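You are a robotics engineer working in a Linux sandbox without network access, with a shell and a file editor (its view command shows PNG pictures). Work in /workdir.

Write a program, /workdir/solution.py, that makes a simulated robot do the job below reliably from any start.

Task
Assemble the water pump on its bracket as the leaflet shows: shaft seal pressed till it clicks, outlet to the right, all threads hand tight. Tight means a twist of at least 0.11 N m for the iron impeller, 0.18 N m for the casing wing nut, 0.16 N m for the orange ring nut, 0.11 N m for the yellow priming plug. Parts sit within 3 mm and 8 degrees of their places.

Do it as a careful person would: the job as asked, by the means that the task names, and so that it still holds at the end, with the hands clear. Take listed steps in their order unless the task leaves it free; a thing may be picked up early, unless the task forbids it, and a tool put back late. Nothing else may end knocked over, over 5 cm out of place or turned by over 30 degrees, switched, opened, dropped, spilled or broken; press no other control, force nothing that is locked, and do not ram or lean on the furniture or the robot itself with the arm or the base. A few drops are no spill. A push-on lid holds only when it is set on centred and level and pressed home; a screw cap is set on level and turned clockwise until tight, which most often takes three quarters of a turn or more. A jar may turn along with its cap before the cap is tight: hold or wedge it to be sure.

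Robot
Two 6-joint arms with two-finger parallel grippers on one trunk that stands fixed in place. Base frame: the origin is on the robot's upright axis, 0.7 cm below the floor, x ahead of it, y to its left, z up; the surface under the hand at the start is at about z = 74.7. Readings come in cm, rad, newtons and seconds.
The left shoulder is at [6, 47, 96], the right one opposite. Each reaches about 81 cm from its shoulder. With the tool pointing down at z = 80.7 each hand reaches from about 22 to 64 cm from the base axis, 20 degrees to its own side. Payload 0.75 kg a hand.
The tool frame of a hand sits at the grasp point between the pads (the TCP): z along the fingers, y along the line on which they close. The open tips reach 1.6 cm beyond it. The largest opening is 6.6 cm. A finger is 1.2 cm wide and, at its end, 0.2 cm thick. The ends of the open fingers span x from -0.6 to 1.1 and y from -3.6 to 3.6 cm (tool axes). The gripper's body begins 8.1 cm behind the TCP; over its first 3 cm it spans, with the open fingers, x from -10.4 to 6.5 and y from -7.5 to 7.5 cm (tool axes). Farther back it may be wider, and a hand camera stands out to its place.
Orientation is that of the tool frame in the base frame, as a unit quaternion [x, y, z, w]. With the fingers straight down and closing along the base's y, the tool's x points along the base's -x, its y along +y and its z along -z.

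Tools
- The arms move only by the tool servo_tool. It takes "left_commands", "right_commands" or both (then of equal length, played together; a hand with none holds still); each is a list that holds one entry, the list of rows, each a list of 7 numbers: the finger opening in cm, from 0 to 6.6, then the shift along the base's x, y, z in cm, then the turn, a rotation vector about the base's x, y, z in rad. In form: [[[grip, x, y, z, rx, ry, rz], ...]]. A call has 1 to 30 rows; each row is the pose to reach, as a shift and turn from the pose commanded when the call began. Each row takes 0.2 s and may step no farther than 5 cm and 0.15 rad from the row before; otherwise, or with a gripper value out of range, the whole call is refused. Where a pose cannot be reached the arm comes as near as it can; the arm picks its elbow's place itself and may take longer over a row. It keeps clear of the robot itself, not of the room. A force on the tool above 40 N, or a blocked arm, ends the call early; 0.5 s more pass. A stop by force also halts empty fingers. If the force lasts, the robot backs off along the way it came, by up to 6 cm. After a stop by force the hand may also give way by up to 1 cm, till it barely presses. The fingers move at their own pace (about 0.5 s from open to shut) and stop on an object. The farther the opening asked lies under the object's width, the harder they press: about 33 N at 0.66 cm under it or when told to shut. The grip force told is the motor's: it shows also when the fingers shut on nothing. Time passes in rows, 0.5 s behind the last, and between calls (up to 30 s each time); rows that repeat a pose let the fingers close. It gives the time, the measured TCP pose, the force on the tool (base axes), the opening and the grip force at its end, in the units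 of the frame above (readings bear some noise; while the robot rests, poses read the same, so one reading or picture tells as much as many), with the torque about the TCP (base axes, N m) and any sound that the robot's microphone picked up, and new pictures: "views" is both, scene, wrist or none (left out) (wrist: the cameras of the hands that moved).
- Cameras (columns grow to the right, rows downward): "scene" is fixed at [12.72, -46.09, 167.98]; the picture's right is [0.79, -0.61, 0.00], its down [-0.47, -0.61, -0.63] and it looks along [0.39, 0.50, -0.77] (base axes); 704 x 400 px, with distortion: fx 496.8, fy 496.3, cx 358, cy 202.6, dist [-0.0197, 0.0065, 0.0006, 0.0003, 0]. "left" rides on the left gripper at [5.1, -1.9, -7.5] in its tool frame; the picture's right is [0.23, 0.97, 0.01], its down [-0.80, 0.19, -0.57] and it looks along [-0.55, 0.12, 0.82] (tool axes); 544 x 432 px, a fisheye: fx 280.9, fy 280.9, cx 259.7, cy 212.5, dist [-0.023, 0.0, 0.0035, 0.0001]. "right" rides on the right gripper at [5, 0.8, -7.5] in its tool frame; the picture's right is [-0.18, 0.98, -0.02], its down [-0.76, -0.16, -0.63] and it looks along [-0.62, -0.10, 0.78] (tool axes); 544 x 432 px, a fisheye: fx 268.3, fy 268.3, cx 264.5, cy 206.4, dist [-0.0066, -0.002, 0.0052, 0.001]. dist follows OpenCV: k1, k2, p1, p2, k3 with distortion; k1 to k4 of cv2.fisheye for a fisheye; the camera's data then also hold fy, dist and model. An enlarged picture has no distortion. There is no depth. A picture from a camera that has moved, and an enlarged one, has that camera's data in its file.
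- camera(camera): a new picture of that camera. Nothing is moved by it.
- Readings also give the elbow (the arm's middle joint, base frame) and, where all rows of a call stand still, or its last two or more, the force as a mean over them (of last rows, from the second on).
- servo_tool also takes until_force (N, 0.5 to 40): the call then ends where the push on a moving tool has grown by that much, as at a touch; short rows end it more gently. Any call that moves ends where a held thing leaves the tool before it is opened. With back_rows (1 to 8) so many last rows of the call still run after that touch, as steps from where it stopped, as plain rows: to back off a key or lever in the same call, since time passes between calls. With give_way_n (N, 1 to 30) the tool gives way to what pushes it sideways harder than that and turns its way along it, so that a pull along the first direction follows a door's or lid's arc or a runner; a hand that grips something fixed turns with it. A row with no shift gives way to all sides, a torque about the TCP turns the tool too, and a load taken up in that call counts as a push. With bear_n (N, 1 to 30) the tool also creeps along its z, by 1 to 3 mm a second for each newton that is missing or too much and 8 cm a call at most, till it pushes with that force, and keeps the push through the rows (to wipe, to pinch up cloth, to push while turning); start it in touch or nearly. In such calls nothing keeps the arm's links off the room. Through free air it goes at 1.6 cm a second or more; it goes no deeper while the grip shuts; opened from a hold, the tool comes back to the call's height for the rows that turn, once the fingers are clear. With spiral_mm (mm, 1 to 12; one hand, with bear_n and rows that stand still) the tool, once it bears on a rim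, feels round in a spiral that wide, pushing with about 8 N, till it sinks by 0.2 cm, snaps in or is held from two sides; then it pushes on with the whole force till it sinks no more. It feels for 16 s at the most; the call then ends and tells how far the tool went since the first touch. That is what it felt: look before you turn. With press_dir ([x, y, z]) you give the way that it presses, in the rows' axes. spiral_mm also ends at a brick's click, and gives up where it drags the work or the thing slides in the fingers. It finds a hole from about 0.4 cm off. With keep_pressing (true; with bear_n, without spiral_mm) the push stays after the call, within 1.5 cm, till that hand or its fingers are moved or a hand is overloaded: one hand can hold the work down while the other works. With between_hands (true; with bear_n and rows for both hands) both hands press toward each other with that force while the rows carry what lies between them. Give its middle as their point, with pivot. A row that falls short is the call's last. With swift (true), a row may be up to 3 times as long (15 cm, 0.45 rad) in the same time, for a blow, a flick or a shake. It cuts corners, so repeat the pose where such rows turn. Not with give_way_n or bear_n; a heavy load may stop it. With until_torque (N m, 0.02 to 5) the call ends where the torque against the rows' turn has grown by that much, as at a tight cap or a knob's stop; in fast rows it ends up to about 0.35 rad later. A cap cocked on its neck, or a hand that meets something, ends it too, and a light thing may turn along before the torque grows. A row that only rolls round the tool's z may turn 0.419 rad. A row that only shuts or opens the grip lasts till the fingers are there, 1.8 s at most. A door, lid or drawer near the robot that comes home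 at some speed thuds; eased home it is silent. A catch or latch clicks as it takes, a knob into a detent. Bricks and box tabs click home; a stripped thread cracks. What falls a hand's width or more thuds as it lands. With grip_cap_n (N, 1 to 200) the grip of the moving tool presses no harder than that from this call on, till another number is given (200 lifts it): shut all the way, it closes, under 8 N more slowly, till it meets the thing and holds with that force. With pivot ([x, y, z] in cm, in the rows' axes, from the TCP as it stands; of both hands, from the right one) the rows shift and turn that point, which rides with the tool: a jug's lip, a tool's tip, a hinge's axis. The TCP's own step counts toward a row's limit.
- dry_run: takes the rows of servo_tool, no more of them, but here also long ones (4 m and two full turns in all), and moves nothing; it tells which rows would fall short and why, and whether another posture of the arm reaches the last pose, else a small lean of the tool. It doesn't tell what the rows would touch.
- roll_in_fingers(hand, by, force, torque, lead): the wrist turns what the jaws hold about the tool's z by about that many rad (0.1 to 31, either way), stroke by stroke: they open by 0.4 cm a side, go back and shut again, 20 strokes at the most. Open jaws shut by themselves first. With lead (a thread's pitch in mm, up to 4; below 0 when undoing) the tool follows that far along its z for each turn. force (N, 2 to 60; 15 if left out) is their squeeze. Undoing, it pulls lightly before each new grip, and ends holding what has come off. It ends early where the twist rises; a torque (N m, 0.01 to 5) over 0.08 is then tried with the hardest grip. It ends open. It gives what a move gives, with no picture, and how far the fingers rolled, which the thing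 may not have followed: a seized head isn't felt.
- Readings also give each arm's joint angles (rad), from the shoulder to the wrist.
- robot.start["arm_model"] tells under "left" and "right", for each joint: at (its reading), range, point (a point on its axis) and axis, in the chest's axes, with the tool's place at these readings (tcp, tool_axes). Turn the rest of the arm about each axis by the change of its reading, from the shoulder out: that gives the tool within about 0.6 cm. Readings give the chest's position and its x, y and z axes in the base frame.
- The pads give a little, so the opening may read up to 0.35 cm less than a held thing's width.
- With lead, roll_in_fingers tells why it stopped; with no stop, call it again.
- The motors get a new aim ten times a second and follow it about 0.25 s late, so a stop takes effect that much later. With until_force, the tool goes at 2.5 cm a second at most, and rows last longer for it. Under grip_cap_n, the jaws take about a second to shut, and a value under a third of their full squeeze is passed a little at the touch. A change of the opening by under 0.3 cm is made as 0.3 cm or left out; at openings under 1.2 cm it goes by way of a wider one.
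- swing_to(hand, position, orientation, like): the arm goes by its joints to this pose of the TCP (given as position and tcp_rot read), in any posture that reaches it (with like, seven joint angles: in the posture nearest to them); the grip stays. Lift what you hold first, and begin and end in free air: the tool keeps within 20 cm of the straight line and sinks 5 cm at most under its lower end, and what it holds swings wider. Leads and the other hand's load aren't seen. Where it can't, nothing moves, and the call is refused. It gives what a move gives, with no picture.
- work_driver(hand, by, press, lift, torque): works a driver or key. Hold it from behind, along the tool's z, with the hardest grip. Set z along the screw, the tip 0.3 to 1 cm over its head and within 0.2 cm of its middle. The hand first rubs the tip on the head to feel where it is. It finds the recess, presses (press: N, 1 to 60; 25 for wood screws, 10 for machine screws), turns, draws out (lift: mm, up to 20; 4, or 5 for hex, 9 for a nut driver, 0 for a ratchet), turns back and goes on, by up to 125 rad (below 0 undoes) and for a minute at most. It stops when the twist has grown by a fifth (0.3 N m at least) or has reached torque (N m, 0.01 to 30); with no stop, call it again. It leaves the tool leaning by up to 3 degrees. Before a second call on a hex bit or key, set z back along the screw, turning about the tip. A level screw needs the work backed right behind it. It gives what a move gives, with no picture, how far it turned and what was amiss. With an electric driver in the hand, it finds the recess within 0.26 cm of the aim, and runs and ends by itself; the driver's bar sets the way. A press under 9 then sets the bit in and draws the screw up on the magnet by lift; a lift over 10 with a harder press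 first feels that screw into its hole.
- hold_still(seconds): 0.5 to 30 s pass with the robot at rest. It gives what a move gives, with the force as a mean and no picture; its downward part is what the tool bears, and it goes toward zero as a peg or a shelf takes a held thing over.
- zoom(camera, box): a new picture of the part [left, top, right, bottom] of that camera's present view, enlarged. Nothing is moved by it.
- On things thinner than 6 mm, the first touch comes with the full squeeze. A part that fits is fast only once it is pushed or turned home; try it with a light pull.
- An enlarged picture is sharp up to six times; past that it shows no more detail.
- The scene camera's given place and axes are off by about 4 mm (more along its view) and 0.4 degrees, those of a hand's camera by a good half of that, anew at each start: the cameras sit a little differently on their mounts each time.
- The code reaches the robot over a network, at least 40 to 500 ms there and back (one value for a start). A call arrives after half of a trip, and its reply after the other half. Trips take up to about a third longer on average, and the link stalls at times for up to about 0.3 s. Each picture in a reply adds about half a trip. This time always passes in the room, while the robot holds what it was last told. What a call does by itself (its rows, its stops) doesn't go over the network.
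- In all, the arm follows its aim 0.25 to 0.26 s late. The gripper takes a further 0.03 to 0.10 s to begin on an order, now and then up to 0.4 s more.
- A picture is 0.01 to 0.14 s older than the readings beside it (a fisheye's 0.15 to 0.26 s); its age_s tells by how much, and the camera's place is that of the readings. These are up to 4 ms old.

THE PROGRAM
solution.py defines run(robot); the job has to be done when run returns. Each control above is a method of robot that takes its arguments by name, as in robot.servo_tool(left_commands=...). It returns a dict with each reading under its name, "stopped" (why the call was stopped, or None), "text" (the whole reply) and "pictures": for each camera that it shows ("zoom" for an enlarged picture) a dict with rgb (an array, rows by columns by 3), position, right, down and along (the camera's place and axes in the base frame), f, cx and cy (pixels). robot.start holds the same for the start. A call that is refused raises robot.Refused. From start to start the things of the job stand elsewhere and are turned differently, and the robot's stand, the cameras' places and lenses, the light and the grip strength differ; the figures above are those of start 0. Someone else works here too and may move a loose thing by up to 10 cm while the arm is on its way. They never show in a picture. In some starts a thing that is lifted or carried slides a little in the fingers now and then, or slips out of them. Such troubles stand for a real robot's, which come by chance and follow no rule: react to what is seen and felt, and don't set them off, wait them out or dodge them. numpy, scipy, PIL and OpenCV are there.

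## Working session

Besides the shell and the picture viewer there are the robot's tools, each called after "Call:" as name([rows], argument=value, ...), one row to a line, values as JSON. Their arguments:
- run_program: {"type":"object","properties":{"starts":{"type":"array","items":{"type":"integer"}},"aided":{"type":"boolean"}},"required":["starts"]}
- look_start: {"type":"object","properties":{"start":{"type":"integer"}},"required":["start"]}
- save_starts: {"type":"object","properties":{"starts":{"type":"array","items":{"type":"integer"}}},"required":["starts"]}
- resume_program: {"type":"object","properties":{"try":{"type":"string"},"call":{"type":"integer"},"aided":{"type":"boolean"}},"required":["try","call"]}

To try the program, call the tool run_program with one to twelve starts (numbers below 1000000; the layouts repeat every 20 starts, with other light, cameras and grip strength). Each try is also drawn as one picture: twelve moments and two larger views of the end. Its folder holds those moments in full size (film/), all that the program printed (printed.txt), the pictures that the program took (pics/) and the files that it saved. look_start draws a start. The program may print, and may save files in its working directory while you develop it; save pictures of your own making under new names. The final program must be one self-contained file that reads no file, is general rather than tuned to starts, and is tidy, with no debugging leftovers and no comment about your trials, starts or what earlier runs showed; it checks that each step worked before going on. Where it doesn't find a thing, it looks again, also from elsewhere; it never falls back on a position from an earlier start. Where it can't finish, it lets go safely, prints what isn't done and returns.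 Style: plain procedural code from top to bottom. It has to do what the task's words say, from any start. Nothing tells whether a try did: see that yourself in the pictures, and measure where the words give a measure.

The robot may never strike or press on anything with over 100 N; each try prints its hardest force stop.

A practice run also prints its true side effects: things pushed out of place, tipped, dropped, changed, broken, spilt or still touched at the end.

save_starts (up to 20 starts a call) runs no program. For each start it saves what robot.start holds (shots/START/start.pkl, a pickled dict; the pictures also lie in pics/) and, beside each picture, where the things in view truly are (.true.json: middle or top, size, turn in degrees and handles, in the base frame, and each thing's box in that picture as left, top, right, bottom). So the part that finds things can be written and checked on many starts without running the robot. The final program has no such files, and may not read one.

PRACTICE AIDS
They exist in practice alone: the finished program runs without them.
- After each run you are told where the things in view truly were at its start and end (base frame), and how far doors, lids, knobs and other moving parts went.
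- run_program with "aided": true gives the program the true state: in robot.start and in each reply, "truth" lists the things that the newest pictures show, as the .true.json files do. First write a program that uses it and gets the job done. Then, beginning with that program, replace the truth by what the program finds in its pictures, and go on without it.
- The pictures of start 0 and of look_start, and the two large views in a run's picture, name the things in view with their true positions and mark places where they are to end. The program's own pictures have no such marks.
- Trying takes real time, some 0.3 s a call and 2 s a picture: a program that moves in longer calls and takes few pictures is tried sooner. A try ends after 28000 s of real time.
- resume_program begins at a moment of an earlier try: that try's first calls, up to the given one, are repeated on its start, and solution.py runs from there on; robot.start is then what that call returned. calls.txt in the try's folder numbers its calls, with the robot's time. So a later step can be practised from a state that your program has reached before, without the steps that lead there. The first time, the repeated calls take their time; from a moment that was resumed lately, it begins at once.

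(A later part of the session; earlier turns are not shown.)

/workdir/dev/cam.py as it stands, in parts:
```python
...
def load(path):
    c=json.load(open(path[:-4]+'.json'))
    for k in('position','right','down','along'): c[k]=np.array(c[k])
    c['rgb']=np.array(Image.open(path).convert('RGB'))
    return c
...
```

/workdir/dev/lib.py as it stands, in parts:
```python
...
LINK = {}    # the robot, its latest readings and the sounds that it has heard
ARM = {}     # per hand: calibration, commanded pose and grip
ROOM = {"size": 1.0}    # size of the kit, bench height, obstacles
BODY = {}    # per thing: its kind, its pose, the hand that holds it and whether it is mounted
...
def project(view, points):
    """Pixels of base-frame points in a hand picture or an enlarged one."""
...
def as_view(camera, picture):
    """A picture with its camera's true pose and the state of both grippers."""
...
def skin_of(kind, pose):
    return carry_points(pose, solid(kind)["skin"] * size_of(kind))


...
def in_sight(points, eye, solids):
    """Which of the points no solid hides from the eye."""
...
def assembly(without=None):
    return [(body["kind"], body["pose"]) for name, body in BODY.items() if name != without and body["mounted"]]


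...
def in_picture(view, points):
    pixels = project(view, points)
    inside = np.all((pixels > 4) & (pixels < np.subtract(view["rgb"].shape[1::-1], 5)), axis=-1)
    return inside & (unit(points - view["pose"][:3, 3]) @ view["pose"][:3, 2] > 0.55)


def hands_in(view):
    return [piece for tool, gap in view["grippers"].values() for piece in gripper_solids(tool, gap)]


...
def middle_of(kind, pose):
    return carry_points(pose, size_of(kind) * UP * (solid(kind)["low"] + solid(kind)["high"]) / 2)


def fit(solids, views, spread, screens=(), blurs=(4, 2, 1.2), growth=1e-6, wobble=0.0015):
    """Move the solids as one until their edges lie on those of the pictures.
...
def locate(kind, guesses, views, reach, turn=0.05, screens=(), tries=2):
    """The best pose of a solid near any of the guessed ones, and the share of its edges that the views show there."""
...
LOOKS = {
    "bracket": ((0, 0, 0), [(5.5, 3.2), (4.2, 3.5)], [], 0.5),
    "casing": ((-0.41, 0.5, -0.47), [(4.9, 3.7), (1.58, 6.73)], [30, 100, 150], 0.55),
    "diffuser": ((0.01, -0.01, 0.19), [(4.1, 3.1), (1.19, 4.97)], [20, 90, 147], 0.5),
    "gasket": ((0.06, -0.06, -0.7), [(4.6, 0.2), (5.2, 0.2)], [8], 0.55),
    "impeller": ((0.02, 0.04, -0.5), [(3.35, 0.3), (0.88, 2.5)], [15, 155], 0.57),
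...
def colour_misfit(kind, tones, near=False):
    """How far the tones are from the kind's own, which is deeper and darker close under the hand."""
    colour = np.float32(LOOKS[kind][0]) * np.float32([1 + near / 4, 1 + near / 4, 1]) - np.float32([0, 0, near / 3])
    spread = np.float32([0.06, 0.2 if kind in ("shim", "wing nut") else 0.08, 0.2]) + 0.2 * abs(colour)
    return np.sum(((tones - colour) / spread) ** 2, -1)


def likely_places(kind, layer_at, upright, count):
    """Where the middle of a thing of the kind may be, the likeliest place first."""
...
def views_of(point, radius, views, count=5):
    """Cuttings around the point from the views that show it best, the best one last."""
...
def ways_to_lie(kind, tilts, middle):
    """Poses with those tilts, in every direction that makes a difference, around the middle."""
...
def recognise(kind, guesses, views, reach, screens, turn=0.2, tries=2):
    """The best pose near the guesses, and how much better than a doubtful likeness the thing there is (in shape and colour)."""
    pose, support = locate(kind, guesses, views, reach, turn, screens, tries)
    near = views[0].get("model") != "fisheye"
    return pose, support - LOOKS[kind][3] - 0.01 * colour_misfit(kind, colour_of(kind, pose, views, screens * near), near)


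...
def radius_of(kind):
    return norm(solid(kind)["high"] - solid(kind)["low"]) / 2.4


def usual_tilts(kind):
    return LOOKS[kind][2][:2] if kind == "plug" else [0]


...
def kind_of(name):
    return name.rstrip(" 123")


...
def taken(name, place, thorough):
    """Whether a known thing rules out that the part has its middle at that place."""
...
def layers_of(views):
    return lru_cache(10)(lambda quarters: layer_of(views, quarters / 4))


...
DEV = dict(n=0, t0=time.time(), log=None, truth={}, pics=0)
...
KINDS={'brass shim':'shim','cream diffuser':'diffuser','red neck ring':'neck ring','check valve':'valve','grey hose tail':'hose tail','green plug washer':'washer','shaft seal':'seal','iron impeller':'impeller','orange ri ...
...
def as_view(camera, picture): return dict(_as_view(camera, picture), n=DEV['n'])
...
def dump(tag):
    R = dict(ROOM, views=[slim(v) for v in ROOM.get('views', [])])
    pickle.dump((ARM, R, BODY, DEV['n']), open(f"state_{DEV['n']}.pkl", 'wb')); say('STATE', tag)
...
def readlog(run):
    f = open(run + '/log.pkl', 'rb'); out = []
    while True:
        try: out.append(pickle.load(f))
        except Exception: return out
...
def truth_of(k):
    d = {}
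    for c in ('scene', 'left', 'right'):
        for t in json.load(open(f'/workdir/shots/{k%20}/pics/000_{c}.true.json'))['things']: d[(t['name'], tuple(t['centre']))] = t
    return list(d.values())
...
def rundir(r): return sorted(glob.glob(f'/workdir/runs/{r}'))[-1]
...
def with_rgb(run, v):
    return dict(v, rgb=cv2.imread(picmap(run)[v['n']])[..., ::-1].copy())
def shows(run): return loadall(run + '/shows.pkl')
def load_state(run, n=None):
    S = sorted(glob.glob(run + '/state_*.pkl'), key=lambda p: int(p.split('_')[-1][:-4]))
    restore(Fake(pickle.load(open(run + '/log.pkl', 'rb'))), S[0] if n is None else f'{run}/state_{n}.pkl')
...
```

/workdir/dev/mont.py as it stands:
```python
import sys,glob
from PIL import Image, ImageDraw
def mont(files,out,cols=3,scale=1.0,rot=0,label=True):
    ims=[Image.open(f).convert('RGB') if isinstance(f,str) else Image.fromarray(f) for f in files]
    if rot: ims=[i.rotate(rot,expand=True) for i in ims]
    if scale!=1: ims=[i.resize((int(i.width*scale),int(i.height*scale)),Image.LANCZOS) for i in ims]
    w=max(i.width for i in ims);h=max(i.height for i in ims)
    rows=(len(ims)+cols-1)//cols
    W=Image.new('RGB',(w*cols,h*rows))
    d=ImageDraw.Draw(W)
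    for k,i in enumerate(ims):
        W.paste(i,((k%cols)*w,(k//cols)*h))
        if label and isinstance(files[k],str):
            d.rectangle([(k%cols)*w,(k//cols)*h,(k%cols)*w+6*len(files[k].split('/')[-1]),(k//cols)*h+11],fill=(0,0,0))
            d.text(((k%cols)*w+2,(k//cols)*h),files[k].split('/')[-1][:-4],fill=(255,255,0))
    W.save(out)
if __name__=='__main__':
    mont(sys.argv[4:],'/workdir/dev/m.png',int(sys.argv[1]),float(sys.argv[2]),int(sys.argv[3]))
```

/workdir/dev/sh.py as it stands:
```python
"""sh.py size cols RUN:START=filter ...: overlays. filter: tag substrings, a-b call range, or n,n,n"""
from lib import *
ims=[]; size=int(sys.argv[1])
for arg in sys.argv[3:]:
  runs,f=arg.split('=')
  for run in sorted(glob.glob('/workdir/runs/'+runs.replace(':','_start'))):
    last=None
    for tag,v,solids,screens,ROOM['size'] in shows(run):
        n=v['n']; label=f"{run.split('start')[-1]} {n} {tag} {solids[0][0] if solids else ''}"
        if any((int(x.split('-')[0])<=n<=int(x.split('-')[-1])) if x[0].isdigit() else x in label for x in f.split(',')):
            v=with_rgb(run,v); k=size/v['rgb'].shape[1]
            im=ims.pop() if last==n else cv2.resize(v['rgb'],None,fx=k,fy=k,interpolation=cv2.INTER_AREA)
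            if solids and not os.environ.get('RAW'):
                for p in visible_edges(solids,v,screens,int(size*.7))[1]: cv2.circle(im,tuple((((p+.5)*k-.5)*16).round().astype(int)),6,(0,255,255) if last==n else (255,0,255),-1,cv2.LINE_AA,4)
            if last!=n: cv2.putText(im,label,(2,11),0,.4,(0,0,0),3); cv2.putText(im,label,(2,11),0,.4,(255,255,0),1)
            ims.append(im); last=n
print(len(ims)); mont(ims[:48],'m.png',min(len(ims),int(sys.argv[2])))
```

View /workdir/dev/m.png

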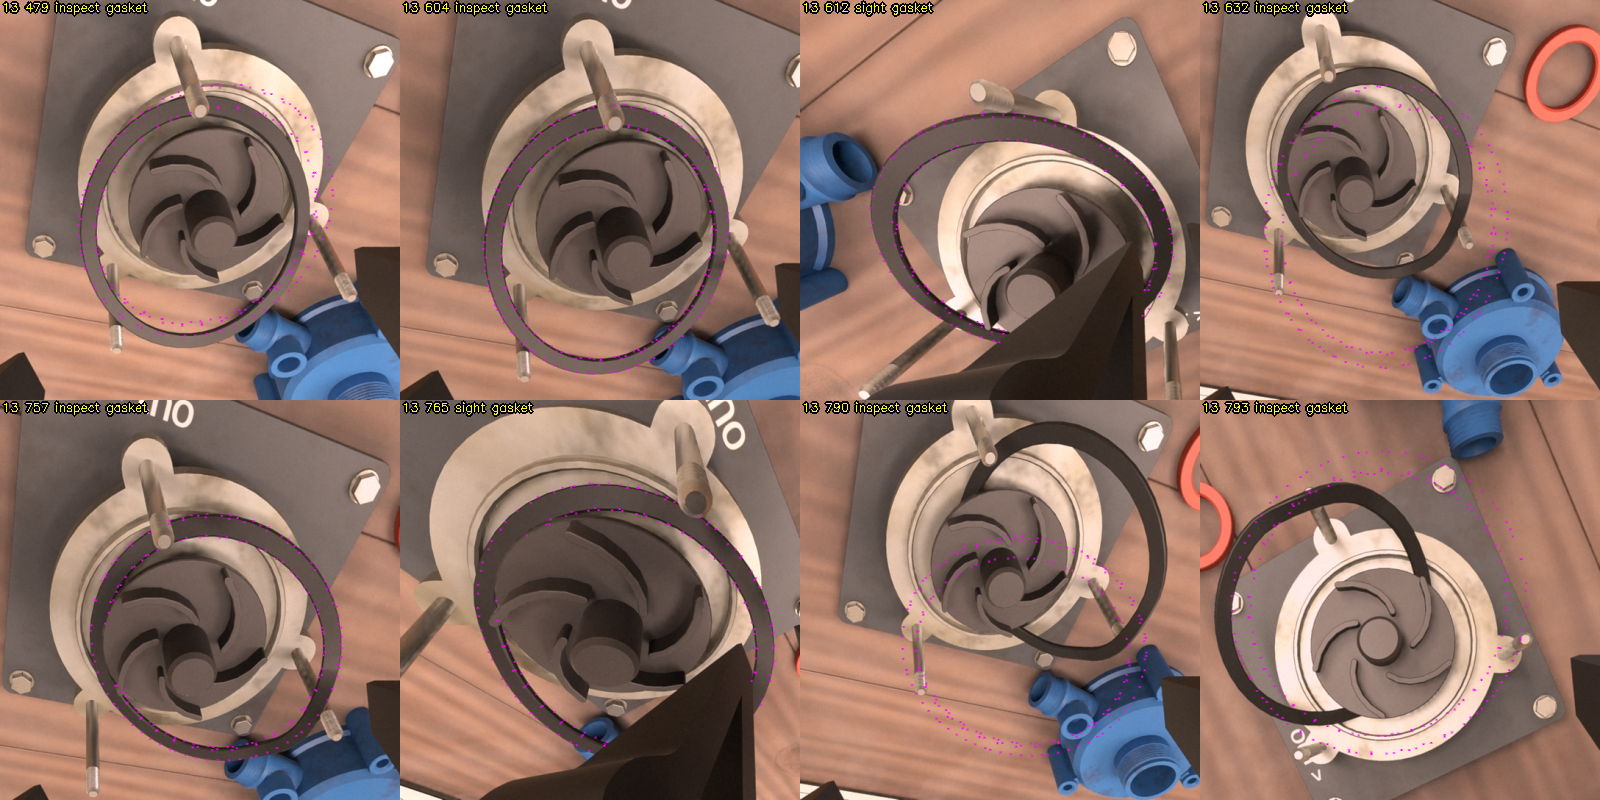

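```bash
cd /workdir/dev; ./lg '024:3' 'inspect' 0-300 120 | tail -22; ./lg '024:3' '.' 1229-1390 120; ./lg '024:3' '.' 2342-2360 150; ./lg '024:6' 'wing' 0-1800 120;  ./lg '024:6' '.' 2305-2455 120; ./lg '024:17' 'plug' 0-2900 150
```

```text
186 inspect plug [53.37 46.69 1.12] tilt 64.66 -.19
190 inspect plug [53.92 46.57 2.34] tilt 87.51 -.18
193 inspect plug [56.16 47.06 .86] tilt 44.48 -.12
196 inspect plug [55.2 48.01 2.13] tilt 92.94 -.15
200 inspect plug [53.61 46.39 1.8 ] tilt 88.06 -.16
203 inspect plug [56.37 46.9 .75] tilt 46.58 -.14
206 inspect plug [53.37 46.71 1.14] tilt 65.25 -.20
210 inspect plug [53.59 46.46 1.81] tilt 86.69 -.16
214 inspect plug [41.73 -56.39 .78] tilt 89.89 -.09
217 inspect plug [41.67 -56.07 .74] tilt 89.75 .21
220 inspect shim [50.66 -34.34 1.58] tilt .11 .15
223 inspect wing nut 1 [37.53 -27.34 .05] tilt .77 .19
226 inspect wing nut 2 [41.05 -43.5 .94] tilt .11 .21
230 inspect wing nut 3 [59.66 47.37 .03] tilt 11.26 -.16
233 inspect wing nut 3 [63.99 47.22 .03] tilt 11.08 -.17
236 inspect wing nut 3 [51.78 47.27 2.53] tilt 2.98 -.17
239 inspect wing nut 3 [44.04 39.9 3.08] tilt 167.66 -.18
242 inspect wing nut 3 [43.99 39.47 2.38] tilt 3.57 -.17
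245 inspect wing nut 3 [59.7 47.36 .01] tilt 10.30 -.16
248 inspect wing nut 3 [58.4 47.75 .09] tilt 9.42 -.15
251 inspect wing nut 3 [44. 39.95 3.2 ] tilt 167.99 -.18
254 inspect wing nut 3 [44.01 39.52 2.31] tilt 4.00 -.20
== 024_start3
1229 SEATED wing nut 2 [.3 .2 0 -.3 .4 .4] ([56.3, -22.1, 83.0], -108.0, 0)
1229 STATE wing nut 3 find_again
1351 inspect wing nut 3 [43.93 40.03 2.63] tilt 3.57 -.18
1354 inspect wing nut 3 [43.91 40.03 2.6 ] tilt 3.02 -.16
1357 inspect wing nut 3 [51.75 47.28 2.56] tilt 2.76 -.17
1360 inspect wing nut 3 [44.11 39.76 2.89] tilt 171.84 -.20
1363 inspect wing nut 3 [44.05 39.94 2.43] tilt 172.96 -.20
1367 inspect wing nut 3 [44.44 39.81 2.51] tilt 3.76 -.17
1370 inspect wing nut 3 [44.13 39.74 2.69] tilt 165.03 -.20
1373 inspect wing nut 3 [43.96 39.33 2.62] tilt 164.25 -.17
1376 inspect wing nut 3 [52.1 47.37 2.76] tilt 166.06 -.22
1379 inspect wing nut 3 [52.03 47.09 2.94] tilt 166.73 -.23
1382 inspect wing nut 3 [52.14 47.36 2.7 ] tilt 164.79 -.20
1385 inspect wing nut 3 [52.09 46.98 2.33] tilt 2.03 -.22
1385 SETBACK the wing nut 3 is not to be seen
1387 STATE wing nut 3 find_again
== 024_start3
2342 SEATED hose tail [-.1 -.1 0 .8 -.7 .8] ([51.7, -19.2, 87.0], 109.0, 0)
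2342 STATE ring nut mount
2342 plan ring nut .00 ('left', False, ([23., 23.]), (5.0)) 4.12 
2345 sight ring nut [-1.1 -.38 -.01 .77 .63 -.87] -.18
2345 SETBACK the ring nut is not where it was
2350 inspect ring nut [56.7 11.04 .19] tilt .93 -.10
2353 inspect ring nut [56.68 10.88 .26] tilt .18 .17
2353 STATE ring nut mount
2353 plan ring nut .00 ('left', False, ([17., 17.]), (5.0)) 4.20 
2355 sight ring nut [-.36 -.63 0 .44 1.67 -.46] -.21
2355 SETBACK the ring nut is not where it was
2360 inspect ring nut [56.75 11.07 .19] tilt .99 -.11
== 024_start6
190 inspect wing nut 1 [48.46 9.2 .24] tilt .35 .20
194 inspect wing nut 2 [37.15 -36.88 .13] tilt .34 .21
197 inspect wing nut 3 [38.97 -61.01 .39] tilt 8.42 -.26
201 inspect wing nut 3 [45.16 57.16 1.18] tilt 3.30 -.18
204 inspect wing nut 3 [45.14 57.17 1.22] tilt 3.31 -.17
207 inspect wing nut 3 [45.18 57.25 1.13] tilt 3.31 -.17
210 inspect wing nut 3 [44.63 56.86 1.18] tilt 3.22 -.19
213 inspect wing nut 3 [52.45 55.24 2.01] tilt 177.70 -.14
216 inspect wing nut 3 [51.86 55.65 1.96] tilt 178.10 -.17
219 inspect wing nut 3 [45.44 56.53 1.22] tilt 3.61 -.18
222 inspect wing nut 3 [44.95 57.23 1.22] tilt 4.39 -.15
== 024_start6
2305 SEATED wing nut 2 [-.5 .1 0 -.2 .4 1.2] ([54.7, -9.8, 81.8], 170.0, 0)
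2305 STATE wing nut 3 find_again
2427 inspect wing nut 3 [38.85 -61.09 .67] tilt 5.27 -.26
2431 inspect wing nut 3 [52.35 55.54 1.3 ] tilt 3.83 -.15
2434 inspect wing nut 3 [45.14 57.13 1.2 ] tilt 3.13 -.18
2437 inspect wing nut 3 [52.43 55.24 2.04] tilt 177.65 -.13
2440 inspect wing nut 3 [51.84 55.64 1.99] tilt 177.10 -.14
2443 inspect wing nut 3 [45.18 57.25 1.14] tilt 3.70 -.18
2446 inspect wing nut 3 [44.66 56.82 1.17] tilt 3.06 -.19
2449 inspect wing nut 3 [45.43 56.56 1.27] tilt 3.86 -.17
2452 inspect wing nut 3 [44.92 57.21 1.22] tilt 3.81 -.16
2452 SETBACK the wing nut 3 is not to be seen
2454 STATE wing nut 3 find_again
== 024_start17
182 inspect plug [61.94 61.51 1.54] tilt 68.10 -.12
185 inspect plug [59.7 61.4 1.06] tilt 60.14 -.29
189 inspect plug [62.22 61.27 1.64] tilt 66.03 -.15
192 inspect plug [67.44 56.23 1.48] tilt 78.00 -.18
195 inspect plug [66.87 54.05 1.86] tilt 89.09 -.31
199 inspect plug [66.95 54.22 1.6 ] tilt 82.03 -.25
203 inspect plug [53.44 -29.76 .38] tilt 67.18 -.19
207 inspect plug [60.99 55.16 .69] tilt 86.70 -.21
211 inspect plug [46.5 -16.8 -.38] tilt 49.07 -.16
226 inspect plug [52.03 -30.82 .94] tilt 93.48 -.19
230 inspect plug [53.62 -30.97 2.65] tilt 172.53 -.14
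233 inspect plug [54.93 -31.52 .62] tilt 84.82 -.11
237 inspect plug [61.64 61.48 1.95] tilt 66.64 -.12
240 inspect plug [60.23 59.77 1.61] tilt 60.35 -.27
244 inspect plug [62.21 61.26 1.7 ] tilt 65.75 -.16
247 inspect plug [67.77 56.07 1.4 ] tilt 66.16 -.20
250 inspect plug [67.69 54.22 1.63] tilt 81.78 -.25
253 inspect plug [60.81 54.14 .89] tilt 129.47 -.12
256 inspect plug [59.32 54.62 .98] tilt 82.89 -.27
2467 STATE plug find_again
2589 inspect plug [67.63 56.14 1.27] tilt 65.51 -.20
2592 inspect plug [51.02 55.86 .35] tilt 60.23 -.16
2595 inspect plug [61.54 61.54 1.61] tilt 53.21 -.11
2599 inspect plug [53.36 -30.91 2.16] tilt 172.74 -.19
2602 inspect plug [54.05 -29.62 .58] tilt 94.65 -.14
2606 inspect plug [53.45 -31.16 2.31] tilt 172.88 -.17
2610 inspect plug [67.75 56.01 1.46] tilt 65.15 -.17
2613 inspect plug [68.28 55.83 1.1 ] tilt 64.80 -.26
2616 inspect plug [61.56 61.51 1.62] tilt 53.13 -.12
2619 inspect plug [61.4 60.83 3.03] tilt 97.55 -.26
2622 inspect plug [60.77 53.27 .41] tilt 60.77 -.15
2625 inspect plug [61.77 55.96 .02] tilt 63.24 -.08
2625 SETBACK the plug is not to be seen
2634 STATE plug find_again
2756 inspect plug [60.61 54.74 .56] tilt 86.98 -.19
2759 inspect plug [61.83 55.47 .06] tilt 53.66 -.10
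2762 inspect plug [60.44 53.68 .18] tilt 50.42 -.15
2765 inspect plug [67.6 56.32 .92] tilt 66.58 -.14
2768 inspect plug [66.94 54.17 1.46] tilt 82.41 -.25
2771 inspect plug [66.9 54.2 1.53] tilt 82.33 -.25
2774 inspect plug [61.52 61.52 1.43] tilt 47.20 -.13
2778 inspect plug [51.7 -30.89 .12] tilt 66.33 -.12
2782 inspect plug [52.81 55.61 1.48] tilt 88.34 -.24
2786 inspect plug [53.32 -32.51 .67] tilt 84.66 -.17
2789 inspect plug [54.03 -29.72 .64] tilt 83.13 -.13
2792 inspect plug [53.62 -31.14 2.2 ] tilt 170.36 -.15
2796 inspect plug [67.52 56.22 1.21] tilt 67.45 -.16
2799 inspect plug [66.9 54.19 1.43] tilt 83.98 -.25
2802 inspect plug [66.89 54.07 1.78] tilt 88.65 -.23
2805 inspect plug [61.56 61.49 1.59] tilt 52.56 -.12
2808 inspect plug [61.36 60.85 3.09] tilt 99.01 -.26
2811 inspect plug [60.8 53.24 .41] tilt 61.21 -.14
2814 inspect plug [60.92 53.92 1.85] tilt 139.34 -.09
2818 inspect plug [53.37 -19.93 .11] tilt 66.06 -.22
2821 inspect plug [54.07 -19.4 .2 ] tilt 74.33 -.17
2821 SETBACK the plug is not to be seen
```

```bash
cd /workdir/dev; ls ../runs/024_start3 | grep -v state_; cat > t_tr.py <<'E'
from lib import *
run=rundir(sys.argv[1].replace(':','_start')); word=sys.argv[2]
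start,*L=readlog(run); seen=[]
for n,name,a,r in [(0,0,0,start)]+L:
    for t in r.get('truth') or []:
        if word in t['name'] and all(norm(np.subtract(t['centre'],s))>float(sys.argv[3]) for s in seen):
            seen.append(t['centre']); print(n,t['name'],t['centre'],t.get('yaw'),t.get('tilt'))
E
python3 t_tr.py 024:3 wing 3; python3 t_tr.py 024:6 wing 3; python3 t_tr.py 024:17 'priming plug' 1
```

```text
calls.txt
film
film.png
log.pkl
out.txt
pics
printed.txt
shows.pkl
solution.py
0 casing wing nut [40.7, -43.8, 76.3] -129.0 0
0 casing wing nut [37.2, -27.6, 75.3] -55.0 0
0 casing wing nut [47.0, -45.9, 76.3] -112.0 0
928 casing wing nut [51.7, -13.6, 85.7] -123.0 0
1084 casing wing nut [56.3, -22.0, 85.9] -153.0 1
0 casing wing nut [48.2, 9.2, 73.8] 54.0 0
0 casing wing nut [53.0, -12.7, 74.4] 13.0 0
0 casing wing nut [36.9, -36.8, 73.8] 95.0 0
1863 casing wing nut [50.1, -0.8, 84.4] 146.0 1
2133 casing wing nut [54.5, -9.6, 84.7] 56.0 1
0 yellow priming plug [63.0, 0.7, 75.7] -115.0 90
```

```bash
cd /workdir/dev; sed -n '/^def survey/,/^def [a-z]/p' src/30_calib.py; sed -n '/^def calibrate/,$p' src/30_calib.py; cat t_det.py | head -50
```

```text
def survey(hand):
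    """Pictures of the hand's half of the bench from many sides."""
    side = 1 if hand == "left" else -1
    views = []
    for x, y, z, lean, direction, roll in SURVEY:
        point = np.array([x, side * y, z], float)
        swing(hand, leaning(point, heading(hand, point) - side * direction, lean, -side * (roll + direction)), FULL_OPEN)
        command("hold_still", seconds=0.5)
        views.append(snapshot(hand))
    park(hand)
    return views


def find_fingers(hand, views):
def calibrate(views):
    for hand in HANDS:
        find_fingers(hand, [view for view in views if view["camera"] == hand])
    features = [features_of(view) for view in views]
    for guided in (False, True):
        ROOM["spots"] = adjust_bundle(views, *feature_tracks(views, features, guided))
from lib import *
RINGS={'bracket':[(5.5,3.3),(4.2,3.5)],'seal':[(1.22,1.16),(.62,1.16)],'shim':[(1.115,.15),(.615,.15)],'impeller':[(3.35,.3),(.88,2.5)],'gasket':[(4.6,.2),(5.2,.2)],'diffuser':[(4.1,3.1),(1.19,4.97)],'neck ring':[(1.55,.45),(2.14,.45)],
'casing':[(4.9,3.7),(1.58,6.73)],'wing nut':[(.315,.87),(.6,.8)],'washer':[(.68,.2),(1.1,.2)],'valve':[(1.98,1),(.75,2.2)],'hose tail':[(1.97,.3),(.85,4.38),(1.15,4.3)],'ring nut':[(2.55,2),(1.27,2.1)],'plug':[(1.2,1.1)]}
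for k in STARTS:
    V=load_survey(k); t=time.time(); L=cache(lambda n:edge_layer(V,n*.25)[0].astype(np.float16)); line=[]
    for kind,rings in RINGS.items():
        feet=(0,) if kind=='bracket' else (1.7,) if kind=='gasket' else (0,.5,1,1.75) if kind in('shim','washer') else (0,.5,1)
        S=np.max([np.prod([np.maximum(roundness(L(round((f+z)/.25)).astype(np.float32),r,.3 if kind=='plug' else .07+.015*r),0) for r,z in rings],0)**(1/len(rings)) for f in feet],0)
        c=peaks_of(S,40,1.2); xy=np.c_[MAP_X[c[:,0]],MAP_Y[c[:,1]]]; sc=S[tuple(c.T)]
        if kind=='bracket': line.append(f'br{xy[0]} {sc[0]:.2f}/{sc[1]:.2f}'); continue
        r=[(lambda d:int(d.argmin()) if d.min()<1.8 else -1)(norm(xy-t_['centre'][:2],axis=1)-(2 if kind=='casing' else 0)) for t_ in truth_of(k) if KINDS.get(t_['name'])==kind]
        if sorted(r)!=list(range(len(r))): line.append(f'{kind}{r}')
    print(k,f'{time.time()-t:.0f}s',*line)
```

```bash
cd /workdir/dev; grep -n -A4 '^SURVEY' src/30_calib.py; cat >> offline.py <<'E'
def views_from(run, a=0, b=10**9, count=30):
    start, *L = readlog(run); V = []; LINK['readings'] = start
    for n, name, args, r in L:
        if 'left_position' in r: LINK['readings'] = r
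        if name == 'camera' and a <= n <= b and len(V) < count:
            DEV['n'] = n; V.append(with_rgb(run, as_view(args['camera'], r['pictures'][args['camera']])))
    return V
def truth_at(run, n=0):
    start, *L = readlog(run)
    return start['truth'] if n == 0 and start.get('truth') else truth_of(int(run.split('start')[-1]))
E
cat b; ./b e10; cat > t_miss.py <<'E'
from lib import *
ims=[]
for r,p in (('024_start3',[47.0,-45.9,76.3]),('024_start6',[53.0,-12.7,74.4]),('024_start17',[63.0,0.7,75.7])):
    run=rundir(r); load_state(run); V=views_from(run); p=np.array(p)
    print(r,BODY['bracket']['pose'][:3,3],ROOM['bench'],len(V))
    C=views_of(p,3.5,V,10); 
    for c in C[::-1]+[C[0]]*(10-len(C)):
        im=cv2.resize(c['rgb'],(170,170)); q=project(c,p)*170/np.array(c['rgb'].shape[1::-1]); cv2.circle(im,tuple(q.astype(int)),2,(255,0,255),-1); cv2.putText(im,str(c['n']),(2,12),0,.4,(255,255,0),1); ims.append(im)
mont(ims,'m.png',10)
E
python3 t_miss.py; python3 - <<'E'
import os; os.system('cp m.png m2.png; python3 sh.py 400 4 024:3=2345,2350,2353,2355')
E
```

```text
6:SURVEY = [(33, 18, 96, 0.00, 0.0, -0.6), (34, 2, 95, 0.10, 0.0, 0.7), (42, 4, 99, 0.25, -1.2, 1.3),
7-          (50, 3, 95, 0.35, 0.6, -0.4), (47, 16, 100, 0.25, 1.3, -1.2), (58, 16, 94, 0.30, -0.3, 0.3),
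8-          (44, 28, 94, 0.00, 0.0, 1.5), (55, 27, 97, 0.05, 0.0, 2.5), (58, 28, 99, 0.20, 0.0, -1.3),
9-          (62, 38, 95, 0.25, -0.9, -0.4), (54, 40, 99, 0.05, 0.0, 1.2), (50, 44, 98, 0.30, 1.2, 0.0),
10-          (52, 50, 99, 0.00, 0.0, -2.5), (43, 58, 99, 0.10, 0.0, -1.2), (30, 55, 98, 0.05, 0.0, -0.1),
#!/bin/bash
/workdir/dev/build.sh dev/${1:-e1}.py
024_start3 [ 51.81 -18.7   77.93] 74.75910546692077 30
024_start6 [50.08 -6.69 76.49] 73.0994866580201 30
024_start17 [52.38 -3.19 77.73] 74.52549111255387 30
4
```

View /workdir/dev/m2.png

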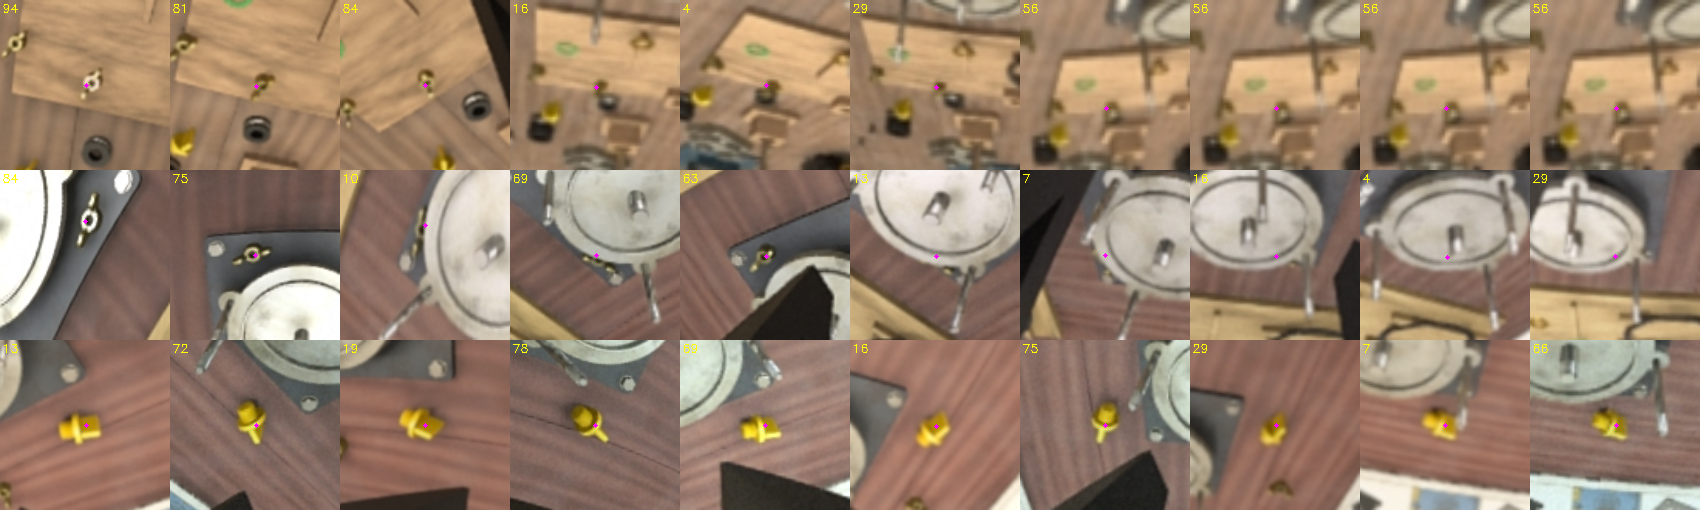

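View /workdir/dev/m.png

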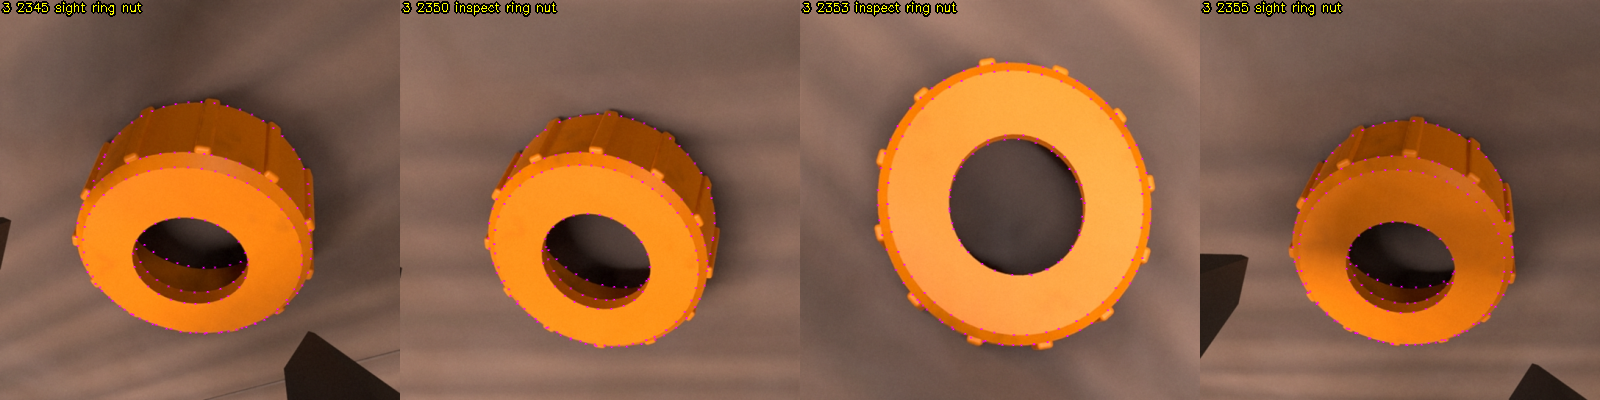

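```bash
cd /workdir/dev; ls -d ../runs/*_start* | while read r; do [ -f $r/shows.pkl ] && echo -n "$(basename $r):$(ls $r/pics | wc -l) "; done; echo; nproc; cat par; cat > t_col.py <<'E'
from lib import *
def rgb_of(kind, pose, views, screens=()):
    out=[]
    for view in views:
        points = skin_of(kind, pose); points = points[in_picture(view, points)]
        points = points[in_sight(points, view["pose"][:3, 3], [(kind, pose), *screens, *hands_in(view)])]
        columns, rows = project(view, points).round().astype(int).T
        out.append((view['rgb'][rows, columns], ARM[view['camera']]['cast']))
    return out
for r in sys.argv[1:]:
    run=rundir(r); D=[]
    try: load_state(run)
    except Exception as e: print(r,e); continue
    T=truth_of(int(r.split('start')[1])); count={}
    for tag,v,solids,screens,ROOM['size'] in shows(run):
        if tag not in('sight','inspect','watch') or not solids: continue
        kind,pose=solids[0]; count[tag,kind]=count.get((tag,kind),0)+1
        if count[tag,kind]>(40 if tag=='inspect' else 5): continue
        v=with_rgb(run,v)
        sup=fit([(kind,pose)],[v],[.02]*3+[.05]*3,screens,(1.2,))[1]
        d=min(norm((middle_of(kind,pose)-t['centre'])[:2]) for t in T if KINDS.get(t['name'])==kind) if any(KINDS.get(t['name'])==kind for t in T) else 99
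        D.append(dict(run=r,n=v['n'],tag=tag,kind=kind,support=sup,dist=d,rgb=rgb_of(kind,pose,[v],screens),pose=pose))
    V=views_from(run)
    for name,b in BODY.items():
        kind=b['kind']; C=views_of(middle_of(kind,b['pose']),radius_of(kind)+1.5,V)
        if not C: continue
        pose,sup=locate(kind,b['pose'],C,[.3,.3,.2],.1,assembly())
        D.append(dict(run=r,n=0,tag='survey',kind=kind,support=sup,dist=0,rgb=rgb_of(kind,pose,C),pose=pose))
    pickle.dump(D,open(f'/tmp/col_{r}.pkl','wb')); print(r,len(D))
E
```

```text
015_start0:196 016_start0:30 017_start0:48 018_start0:732 018_start1:698 018_start2:856 018_start4:612 019_start0:156 019_start2:156 019_start5:156 020_start0:914 020_start1:906 020_start2:794 020_start4:856 020_start5:816 020_start7:1110 021_start0:358 021_start2:366 021_start4:280 021_start5:286 022_start0:44 023_start11:720 023_start13:540 023_start15:508 023_start17:388 023_start3:542 023_start6:510 023_start8:498 024_start11:1082 024_start13:956 024_start15:1018 024_start16:750 024_start17:1002 024_start18:824 024_start19:784 024_start3:984 024_start6:1132 024_start8:780 
2
#!/bin/bash
cd /workdir/dev; python3 $1 0 "${@:2}" > o0 2>&1 & python3 $1 1 "${@:2}" > o1 2>/dev/null; wait; cat o0 o1
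```

```bash
cd /workdir/dev; (python3 t_col.py 020_start0 020_start1 020_start2 024_start11 024_start13 024_start15 024_start16 024_start17 > o0 2>&1 &  python3 t_col.py 020_start4 020_start5 020_start7 024_start18 024_start19 024_start3 024_start6 024_start8 > o1 2>&1; wait); tail -n 3 o0 o1; cat > t_col2.py <<'E'
from lib import *
D=[d for p in sorted(glob.glob('/tmp/col_*.pkl')) for d in pickle.load(open(p,'rb'))]
for d in D:
    S=[np.log(x+8.)@np.array([[1,0,0],[-1,-1,1],[0,1,0]])-c for x,c in d['rgb'] if len(x)]
    d['tone']=np.median(np.vstack(S),0) if S else np.zeros(3); d['mis']=colour_misfit(d['kind'],d['tone'],d['tag']!='survey')
    d['med']=np.median(np.vstack([x for x,c in d['rgb']]),0) if S else np.zeros(3)
for kind in LOOKS:
    for tags in (('survey',),('sight','watch','inspect')):
        P=[d for d in D if d['kind']==kind and d['tag'] in tags and (d['tag']!='inspect' or d['dist']<1.6) and d['support']>LOOKS[kind][3]-.12]
        if not P: continue
        T=np.array([d['tone'] for d in P])
        print(f"{kind:10}{tags[0]:7}{len(P):4}", 'sup',np.percentile([d['support'] for d in P],[0,10,50]),LOOKS[kind][3],'mis',np.percentile([d['mis'] for d in P],[50,90,100]).round(0),'lo',T.min(0),'hi',T.max(0))
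E
python3 t_col2.py
```

```text
==> o0 <==
024_start15 133
024_start16 118
024_start17 144

==> o1 <==
024_start3 191
024_start6 176
024_start8 140
bracket   survey   16 sup [0.64 0.65 0.67] 0.5 mis [2. 4. 5.] lo [-0.1  -0.09  0.02] hi [0.07 0.08 0.3 ]
casing    survey   16 sup [0.61 0.65 0.68] 0.55 mis [0. 1. 2.] lo [-0.5   0.32 -0.54] hi [-0.24  0.59 -0.22]
casing    sight   104 sup [0.59 0.62 0.66] 0.55 mis [1. 2. 3.] lo [-0.49  0.39 -1.27] hi [-0.29  0.6  -0.37]
diffuser  survey   16 sup [0.56 0.58 0.63] 0.5 mis [1. 4. 4.] lo [-0.11 -0.16  0.13] hi [0.07 0.04 0.45]
diffuser  sight   126 sup [0.49 0.61 0.65] 0.5 mis [1. 2. 5.] lo [-0.01 -0.09 -0.39] hi [ 0.06 -0.01  0.38]
gasket    survey   16 sup [0.67 0.68 0.73] 0.55 mis [1. 5. 7.] lo [-0.   -0.22 -0.63] hi [ 0.21  0.   -0.28]
gasket    sight    91 sup [0.43 0.54 0.67] 0.55 mis [2. 4. 6.] lo [-0.02 -0.13 -1.09] hi [ 0.13  0.07 -0.34]
impeller  survey   16 sup [0.57 0.67 0.69] 0.57 mis [1. 4. 5.] lo [-0.11 -0.07 -0.73] hi [ 0.09  0.13 -0.17]
impeller  sight   155 sup [0.46 0.6  0.63] 0.57 mis [1. 2. 3.] lo [ 0.   -0.02 -1.42] hi [ 0.05  0.06 -0.31]
ring nut  survey   16 sup [0.64 0.66 0.69] 0.55 mis [1. 2. 7.] lo [ 0.19 -0.87 -0.28] hi [ 0.42 -0.24  0.03]
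ring nut  sight    85 sup [0.57 0.61 0.65] 0.55 mis [ 2. 18. 31.] lo [ 0.28 -1.59 -0.97] hi [ 0.65 -0.29  0.04]
neck ring survey   16 sup [0.73 0.75 0.77] 0.6 mis [1. 2. 2.] lo [ 0.35 -0.2  -0.6 ] hi [ 0.6  -0.02 -0.14]
neck ring sight   142 sup [0.48 0.5  0.6 ] 0.6 mis [ 1.  2. 16.] lo [ 0.   -0.32 -1.19] hi [ 0.88  0.01 -0.21]
hose tail survey   16 sup [0.71 0.72 0.74] 0.6 mis [1. 4. 5.] lo [-0.14 -0.06 -0.22] hi [0.07 0.15 0.12]
hose tail sight    66 sup [0.65 0.66 0.7 ] 0.6 mis [0. 1. 2.] lo [-0.03  0.01 -0.94] hi [ 0.04  0.1  -0.15]
valve     survey   16 sup [0.67 0.69 0.71] 0.6 mis [1. 3. 5.] lo [-0.   -0.22 -0.79] hi [ 0.2   0.08 -0.04]
valve     sight    68 sup [0.57 0.67 0.72] 0.6 mis [1. 3. 5.] lo [-0.  -0.2 -1.5] hi [ 0.15  0.05 -0.52]
washer    survey   16 sup [0.64 0.73 0.75] 0.6 mis [1. 3. 4.] lo [-0.37 -0.59 -0.02] hi [-0.1 -0.2  0.4]
washer    sight   101 sup [0.5  0.64 0.69] 0.6 mis [ 6. 16. 29.] lo [-0.71 -0.67 -0.93] hi [-0.07  0.27  0.13]
seal      survey   16 sup [0.66 0.68 0.7 ] 0.58 mis [1. 3. 4.] lo [-0.04 -0.21 -0.95] hi [ 0.16  0.08 -0.41]
seal      sight   136 sup [0.47 0.59 0.64] 0.58 mis [1. 3. 6.] lo [-0.01 -0.11 -1.79] hi [ 0.15  0.05 -0.4 ]
plug      survey   15 sup [0.44 0.52 0.55] 0.4 mis [1. 3. 4.] lo [ 0.04 -0.84 -0.26] hi [ 0.22 -0.39  0.13]
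plug      sight    98 sup [0.47 0.52 0.59] 0.4 mis [ 1.  8. 27.] lo [-0.05 -2.21 -0.81] hi [ 0.26 -0.16  0.01]
shim      survey   16 sup [0.66 0.66 0.75] 0.56 mis [1. 4. 7.] lo [-0.03 -0.69 -0.17] hi [ 0.25 -0.16  0.31]
shim      sight   129 sup [0.61 0.66 0.7 ] 0.56 mis [ 2.  6. 17.] lo [ 0.07 -1.19 -1.49] hi [ 0.34 -0.13  0.28]
wing nut  survey   45 sup [0.51 0.52 0.57] 0.43 mis [1. 2. 3.] lo [-0.01 -0.48 -0.75] hi [ 0.19 -0.08 -0.07]
wing nut  sight   145 sup [0.35 0.56 0.62] 0.43 mis [1. 2. 8.] lo [-0.07 -0.65 -1.36] hi [ 0.28  0.04 -0.28]
```

```bash
cd /workdir/dev; cat > t_rank.py <<'E'
from lib import *
RUNS=sys.argv[2:] or '024_start3 024_start6 024_start17 024_start11 024_start13 024_start15 024_start16 024_start18 024_start19 024_start8 020_start0 020_start1 020_start2 020_start4 020_start5 020_start7'.split()
for r in RUNS[int(sys.argv[1])::2]:
    run=rundir(r); load_state(run); V=views_from(run); L=layers_of(V); T=truth_of(int(r.split('start')[1])); line=[]
    for kind in ('plug','wing nut','shim','washer'):
        old={n:BODY.pop(n) for n in list(BODY) if kind_of(n)==kind}
        for t in T:
            if KINDS.get(t['name'])!=kind: continue
            c=np.array(t['centre']); res=[]
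            for up in (False,True):
                P=[p for p in likely_places(kind,L,up,150) if not taken(kind+' 1'*(kind=='wing nut'),p,False)]
                res.append(next((i for i,p in enumerate(P) if norm((p-c)[:2])<1.7),-1))
                if res[-1]>=0 and (len(res)==1 or not 0<=res[0]<=res[1]): place=P[res[-1]]
            lk=recognise(kind,ways_to_lie(kind,usual_tilts(kind),place),views_of(place,radius_of(kind)+1.5,V),[1.2,1.2,.7],assembly())[1] if max(res)>=0 else -9
            line.append(f'{kind[:4]}{res}{lk:.2f}')
        BODY.update(old)
    print(r[-7:],*line,flush=True)
E
time ./par t_rank.py
```

```text
_start3 plug[3, 1]0.11 wing[6, 25]0.07 wing[2, 9]0.13 wing[22, 18]0.04 shim[2, 0]0.13 wash[0, 0]0.13
start17 plug[8, 8]0.13 wing[5, 21]0.14 wing[1, 8]0.11 wing[0, 7]0.12 shim[9, 0]0.20 wash[0, 0]0.12
start13 plug[0, 7]0.11 wing[5, 5]0.13 wing[3, 9]0.16 wing[0, 3]0.16 shim[52, 1]0.12 wash[0, 0]0.13
start16 plug[5, 1]0.19 wing[2, 13]0.11 wing[1, 7]0.15 wing[0, 9]0.14 shim[0, 0]0.17 wash[0, 0]0.16
start19 plug[2, 6]0.03 wing[5, 13]-0.08 wing[-1, 4]0.12 wing[0, 17]0.07 shim[5, 0]0.17 wash[0, 0]0.15
_start0 plug[0, 3]0.09 wing[0, 1]0.14 wing[1, 14]0.12 wing[4, 3]0.10 shim[1, 1]0.09 wash[0, 0]0.15
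_start2 plug[8, 2]0.12 wing[0, 0]0.17 wing[1, 15]0.12 wing[3, 4]0.15 shim[1, 0]0.11 wash[0, 0]0.16
_start5 plug[2, 4]0.16 wing[1, 11]0.13 wing[0, 18]0.16 wing[5, 12]0.15 shim[5, 0]0.18 wash[0, 0]0.15
_start6 plug[1, 2]0.15 wing[1, 7]0.11 wing[-1, 51]0.07 wing[6, 6]0.12 shim[0, 0]0.20 wash[0, 0]0.11
start11 plug[0, 4]0.13 wing[0, 0]0.12 wing[6, 12]0.10 wing[1, 1]0.16 shim[0, 0]0.09 wash[0, 0]0.13
start15 plug[0, 0]0.14 wing[2, 4]0.09 wing[1, 0]0.12 wing[0, 2]0.14 shim[0, 0]0.10 wash[0, 0]0.13
start18 plug[0, 1]0.13 wing[4, 10]0.12 wing[1, 9]0.15 wing[0, 0]0.16 shim[12, 0]0.19 wash[0, 0]0.15
_start8 plug[0, 4]0.14 wing[9, 17]0.13 wing[2, 7]0.10 wing[4, 2]0.13 shim[32, 1]0.16 wash[0, 0]0.02
_start1 plug[0, 2]0.18 wing[0, 8]0.10 wing[1, 6]0.09 wing[2, 3]0.10 shim[8, 0]0.17 wash[0, 0]0.11
_start4 plug[3, 8]0.12 wing[0, 3]0.14 wing[7, 14]0.10 shim[5, 0]0.20 wash[0, 0]0.15
_start7 plug[0, 6]0.12 wing[3, 5]0.13 wing[1, 4]0.15 wing[2, 6]0.15 shim[0, 0]0.18 wash[0, 0]0.15
real	1m20.223s
user	2m33.266s
sys	0m3.406s
```

```bash
cd /workdir/dev; sed -n '/^def solid/,$p' src/14_solids.py
```

```text
def solid(kind):
    """The kind's signed distance on a grid, its bounds, and points on its skin."""
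    points = np.vstack([piece_edges(piece, 30 * UP)[0] for piece in SHAPES[kind]])
    low, high = points.min(0), points.max(0)
    cell = (np.prod(high - low + 0.5) / 1.5e5) ** (1 / 3)
    axes = [np.arange(a - 3 * cell, b + 4 * cell, cell) for a, b in zip(low, high)]
    nodes = np.column_stack(combinations(*axes))
    grid = reduce(np.minimum, (piece_distance(piece, nodes) for piece in SHAPES[kind]))
    skin = nodes[abs(grid) < cell / 2]
    skin = skin[np.argsort(-norm(skin - (low + high) / 2, axis=1))]
    skin = skin[np.unique(np.round(skin / max(0.25, 3 * cell)), axis=0, return_index=True)[1]]
    return dict(grid=grid.reshape([len(axis) for axis in axes]), origin=low - 3 * cell, cell=cell, low=low, high=high, skin=skin)


def size_of(kind):
    return 1.0 if kind in ("finger", "gripper") else ROOM["size"]


def distance_to(kind, pose, points):
    """Signed distance of the points from a solid at the pose(s)."""
    shape, size = solid(kind), size_of(kind)
    index = (carry_points(inv(pose), points) / size - shape["origin"]) / shape["cell"]
    inner = np.clip(index, 0, np.array(shape["grid"].shape) - 1)
    near = ndimage.map_coordinates(shape["grid"], inner.reshape(-1, 3).T, order=1).reshape(inner.shape[:-1])
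    return size * np.copysign(np.hypot(near, norm(index - inner, axis=-1) * shape["cell"]), near)


def skin_of(kind, pose):
    return carry_points(pose, solid(kind)["skin"] * size_of(kind))


def gripper_solids(tool, gap):
    tip, finger = tool @ frame(shift=TIP), frame(shift=[0, gap / 2, 0])
    return [("finger", tip @ finger), ("finger", tip @ np.diag([1.0, -1, 1, 1]) @ finger), ("gripper", tool)]


def in_sight(points, eye, solids):
    """Which of the points no solid hides from the eye."""
    seen = np.ones(len(points), bool)
    rays, far = unit(eye - points), norm(eye - points, axis=1) - 2.5
    for kind, pose in solids:
        shape = solid(kind)
        offset = carry_points(pose, (shape["low"] + shape["high"]) / 2) - points
        ahead = np.sum(offset * rays, 1)
        chord = np.sqrt(np.maximum(norm(shape["high"] - shape["low"]) ** 2 / 3.6 - np.sum(offset ** 2, 1) + ahead ** 2, 0))
        along, end = np.maximum(ahead - chord, shape["cell"]), np.minimum(ahead + chord, far)
        for _ in range(30):
            live = np.flatnonzero(seen & (along < end))
            if not len(live):
                break
            distance = distance_to(kind, pose, points[live] + along[live, None] * rays[live])
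            seen[live] = distance > -0.2 * shape["cell"]
            along[live] += np.maximum(distance, 0.7 * shape["cell"] + 0.03 * along[live])
    return seen


def standing(without=None):
    """The known solids that no hand holds."""
    return [(body["kind"], body["pose"]) for name, body in BODY.items() if name != without and not body["hand"]]


def assembly(without=None):
    return [(body["kind"], body["pose"]) for name, body in BODY.items() if name != without and body["mounted"]]


def load_of(hand):
    return next((body for body in BODY.values() if body["hand"] == hand), None)
```

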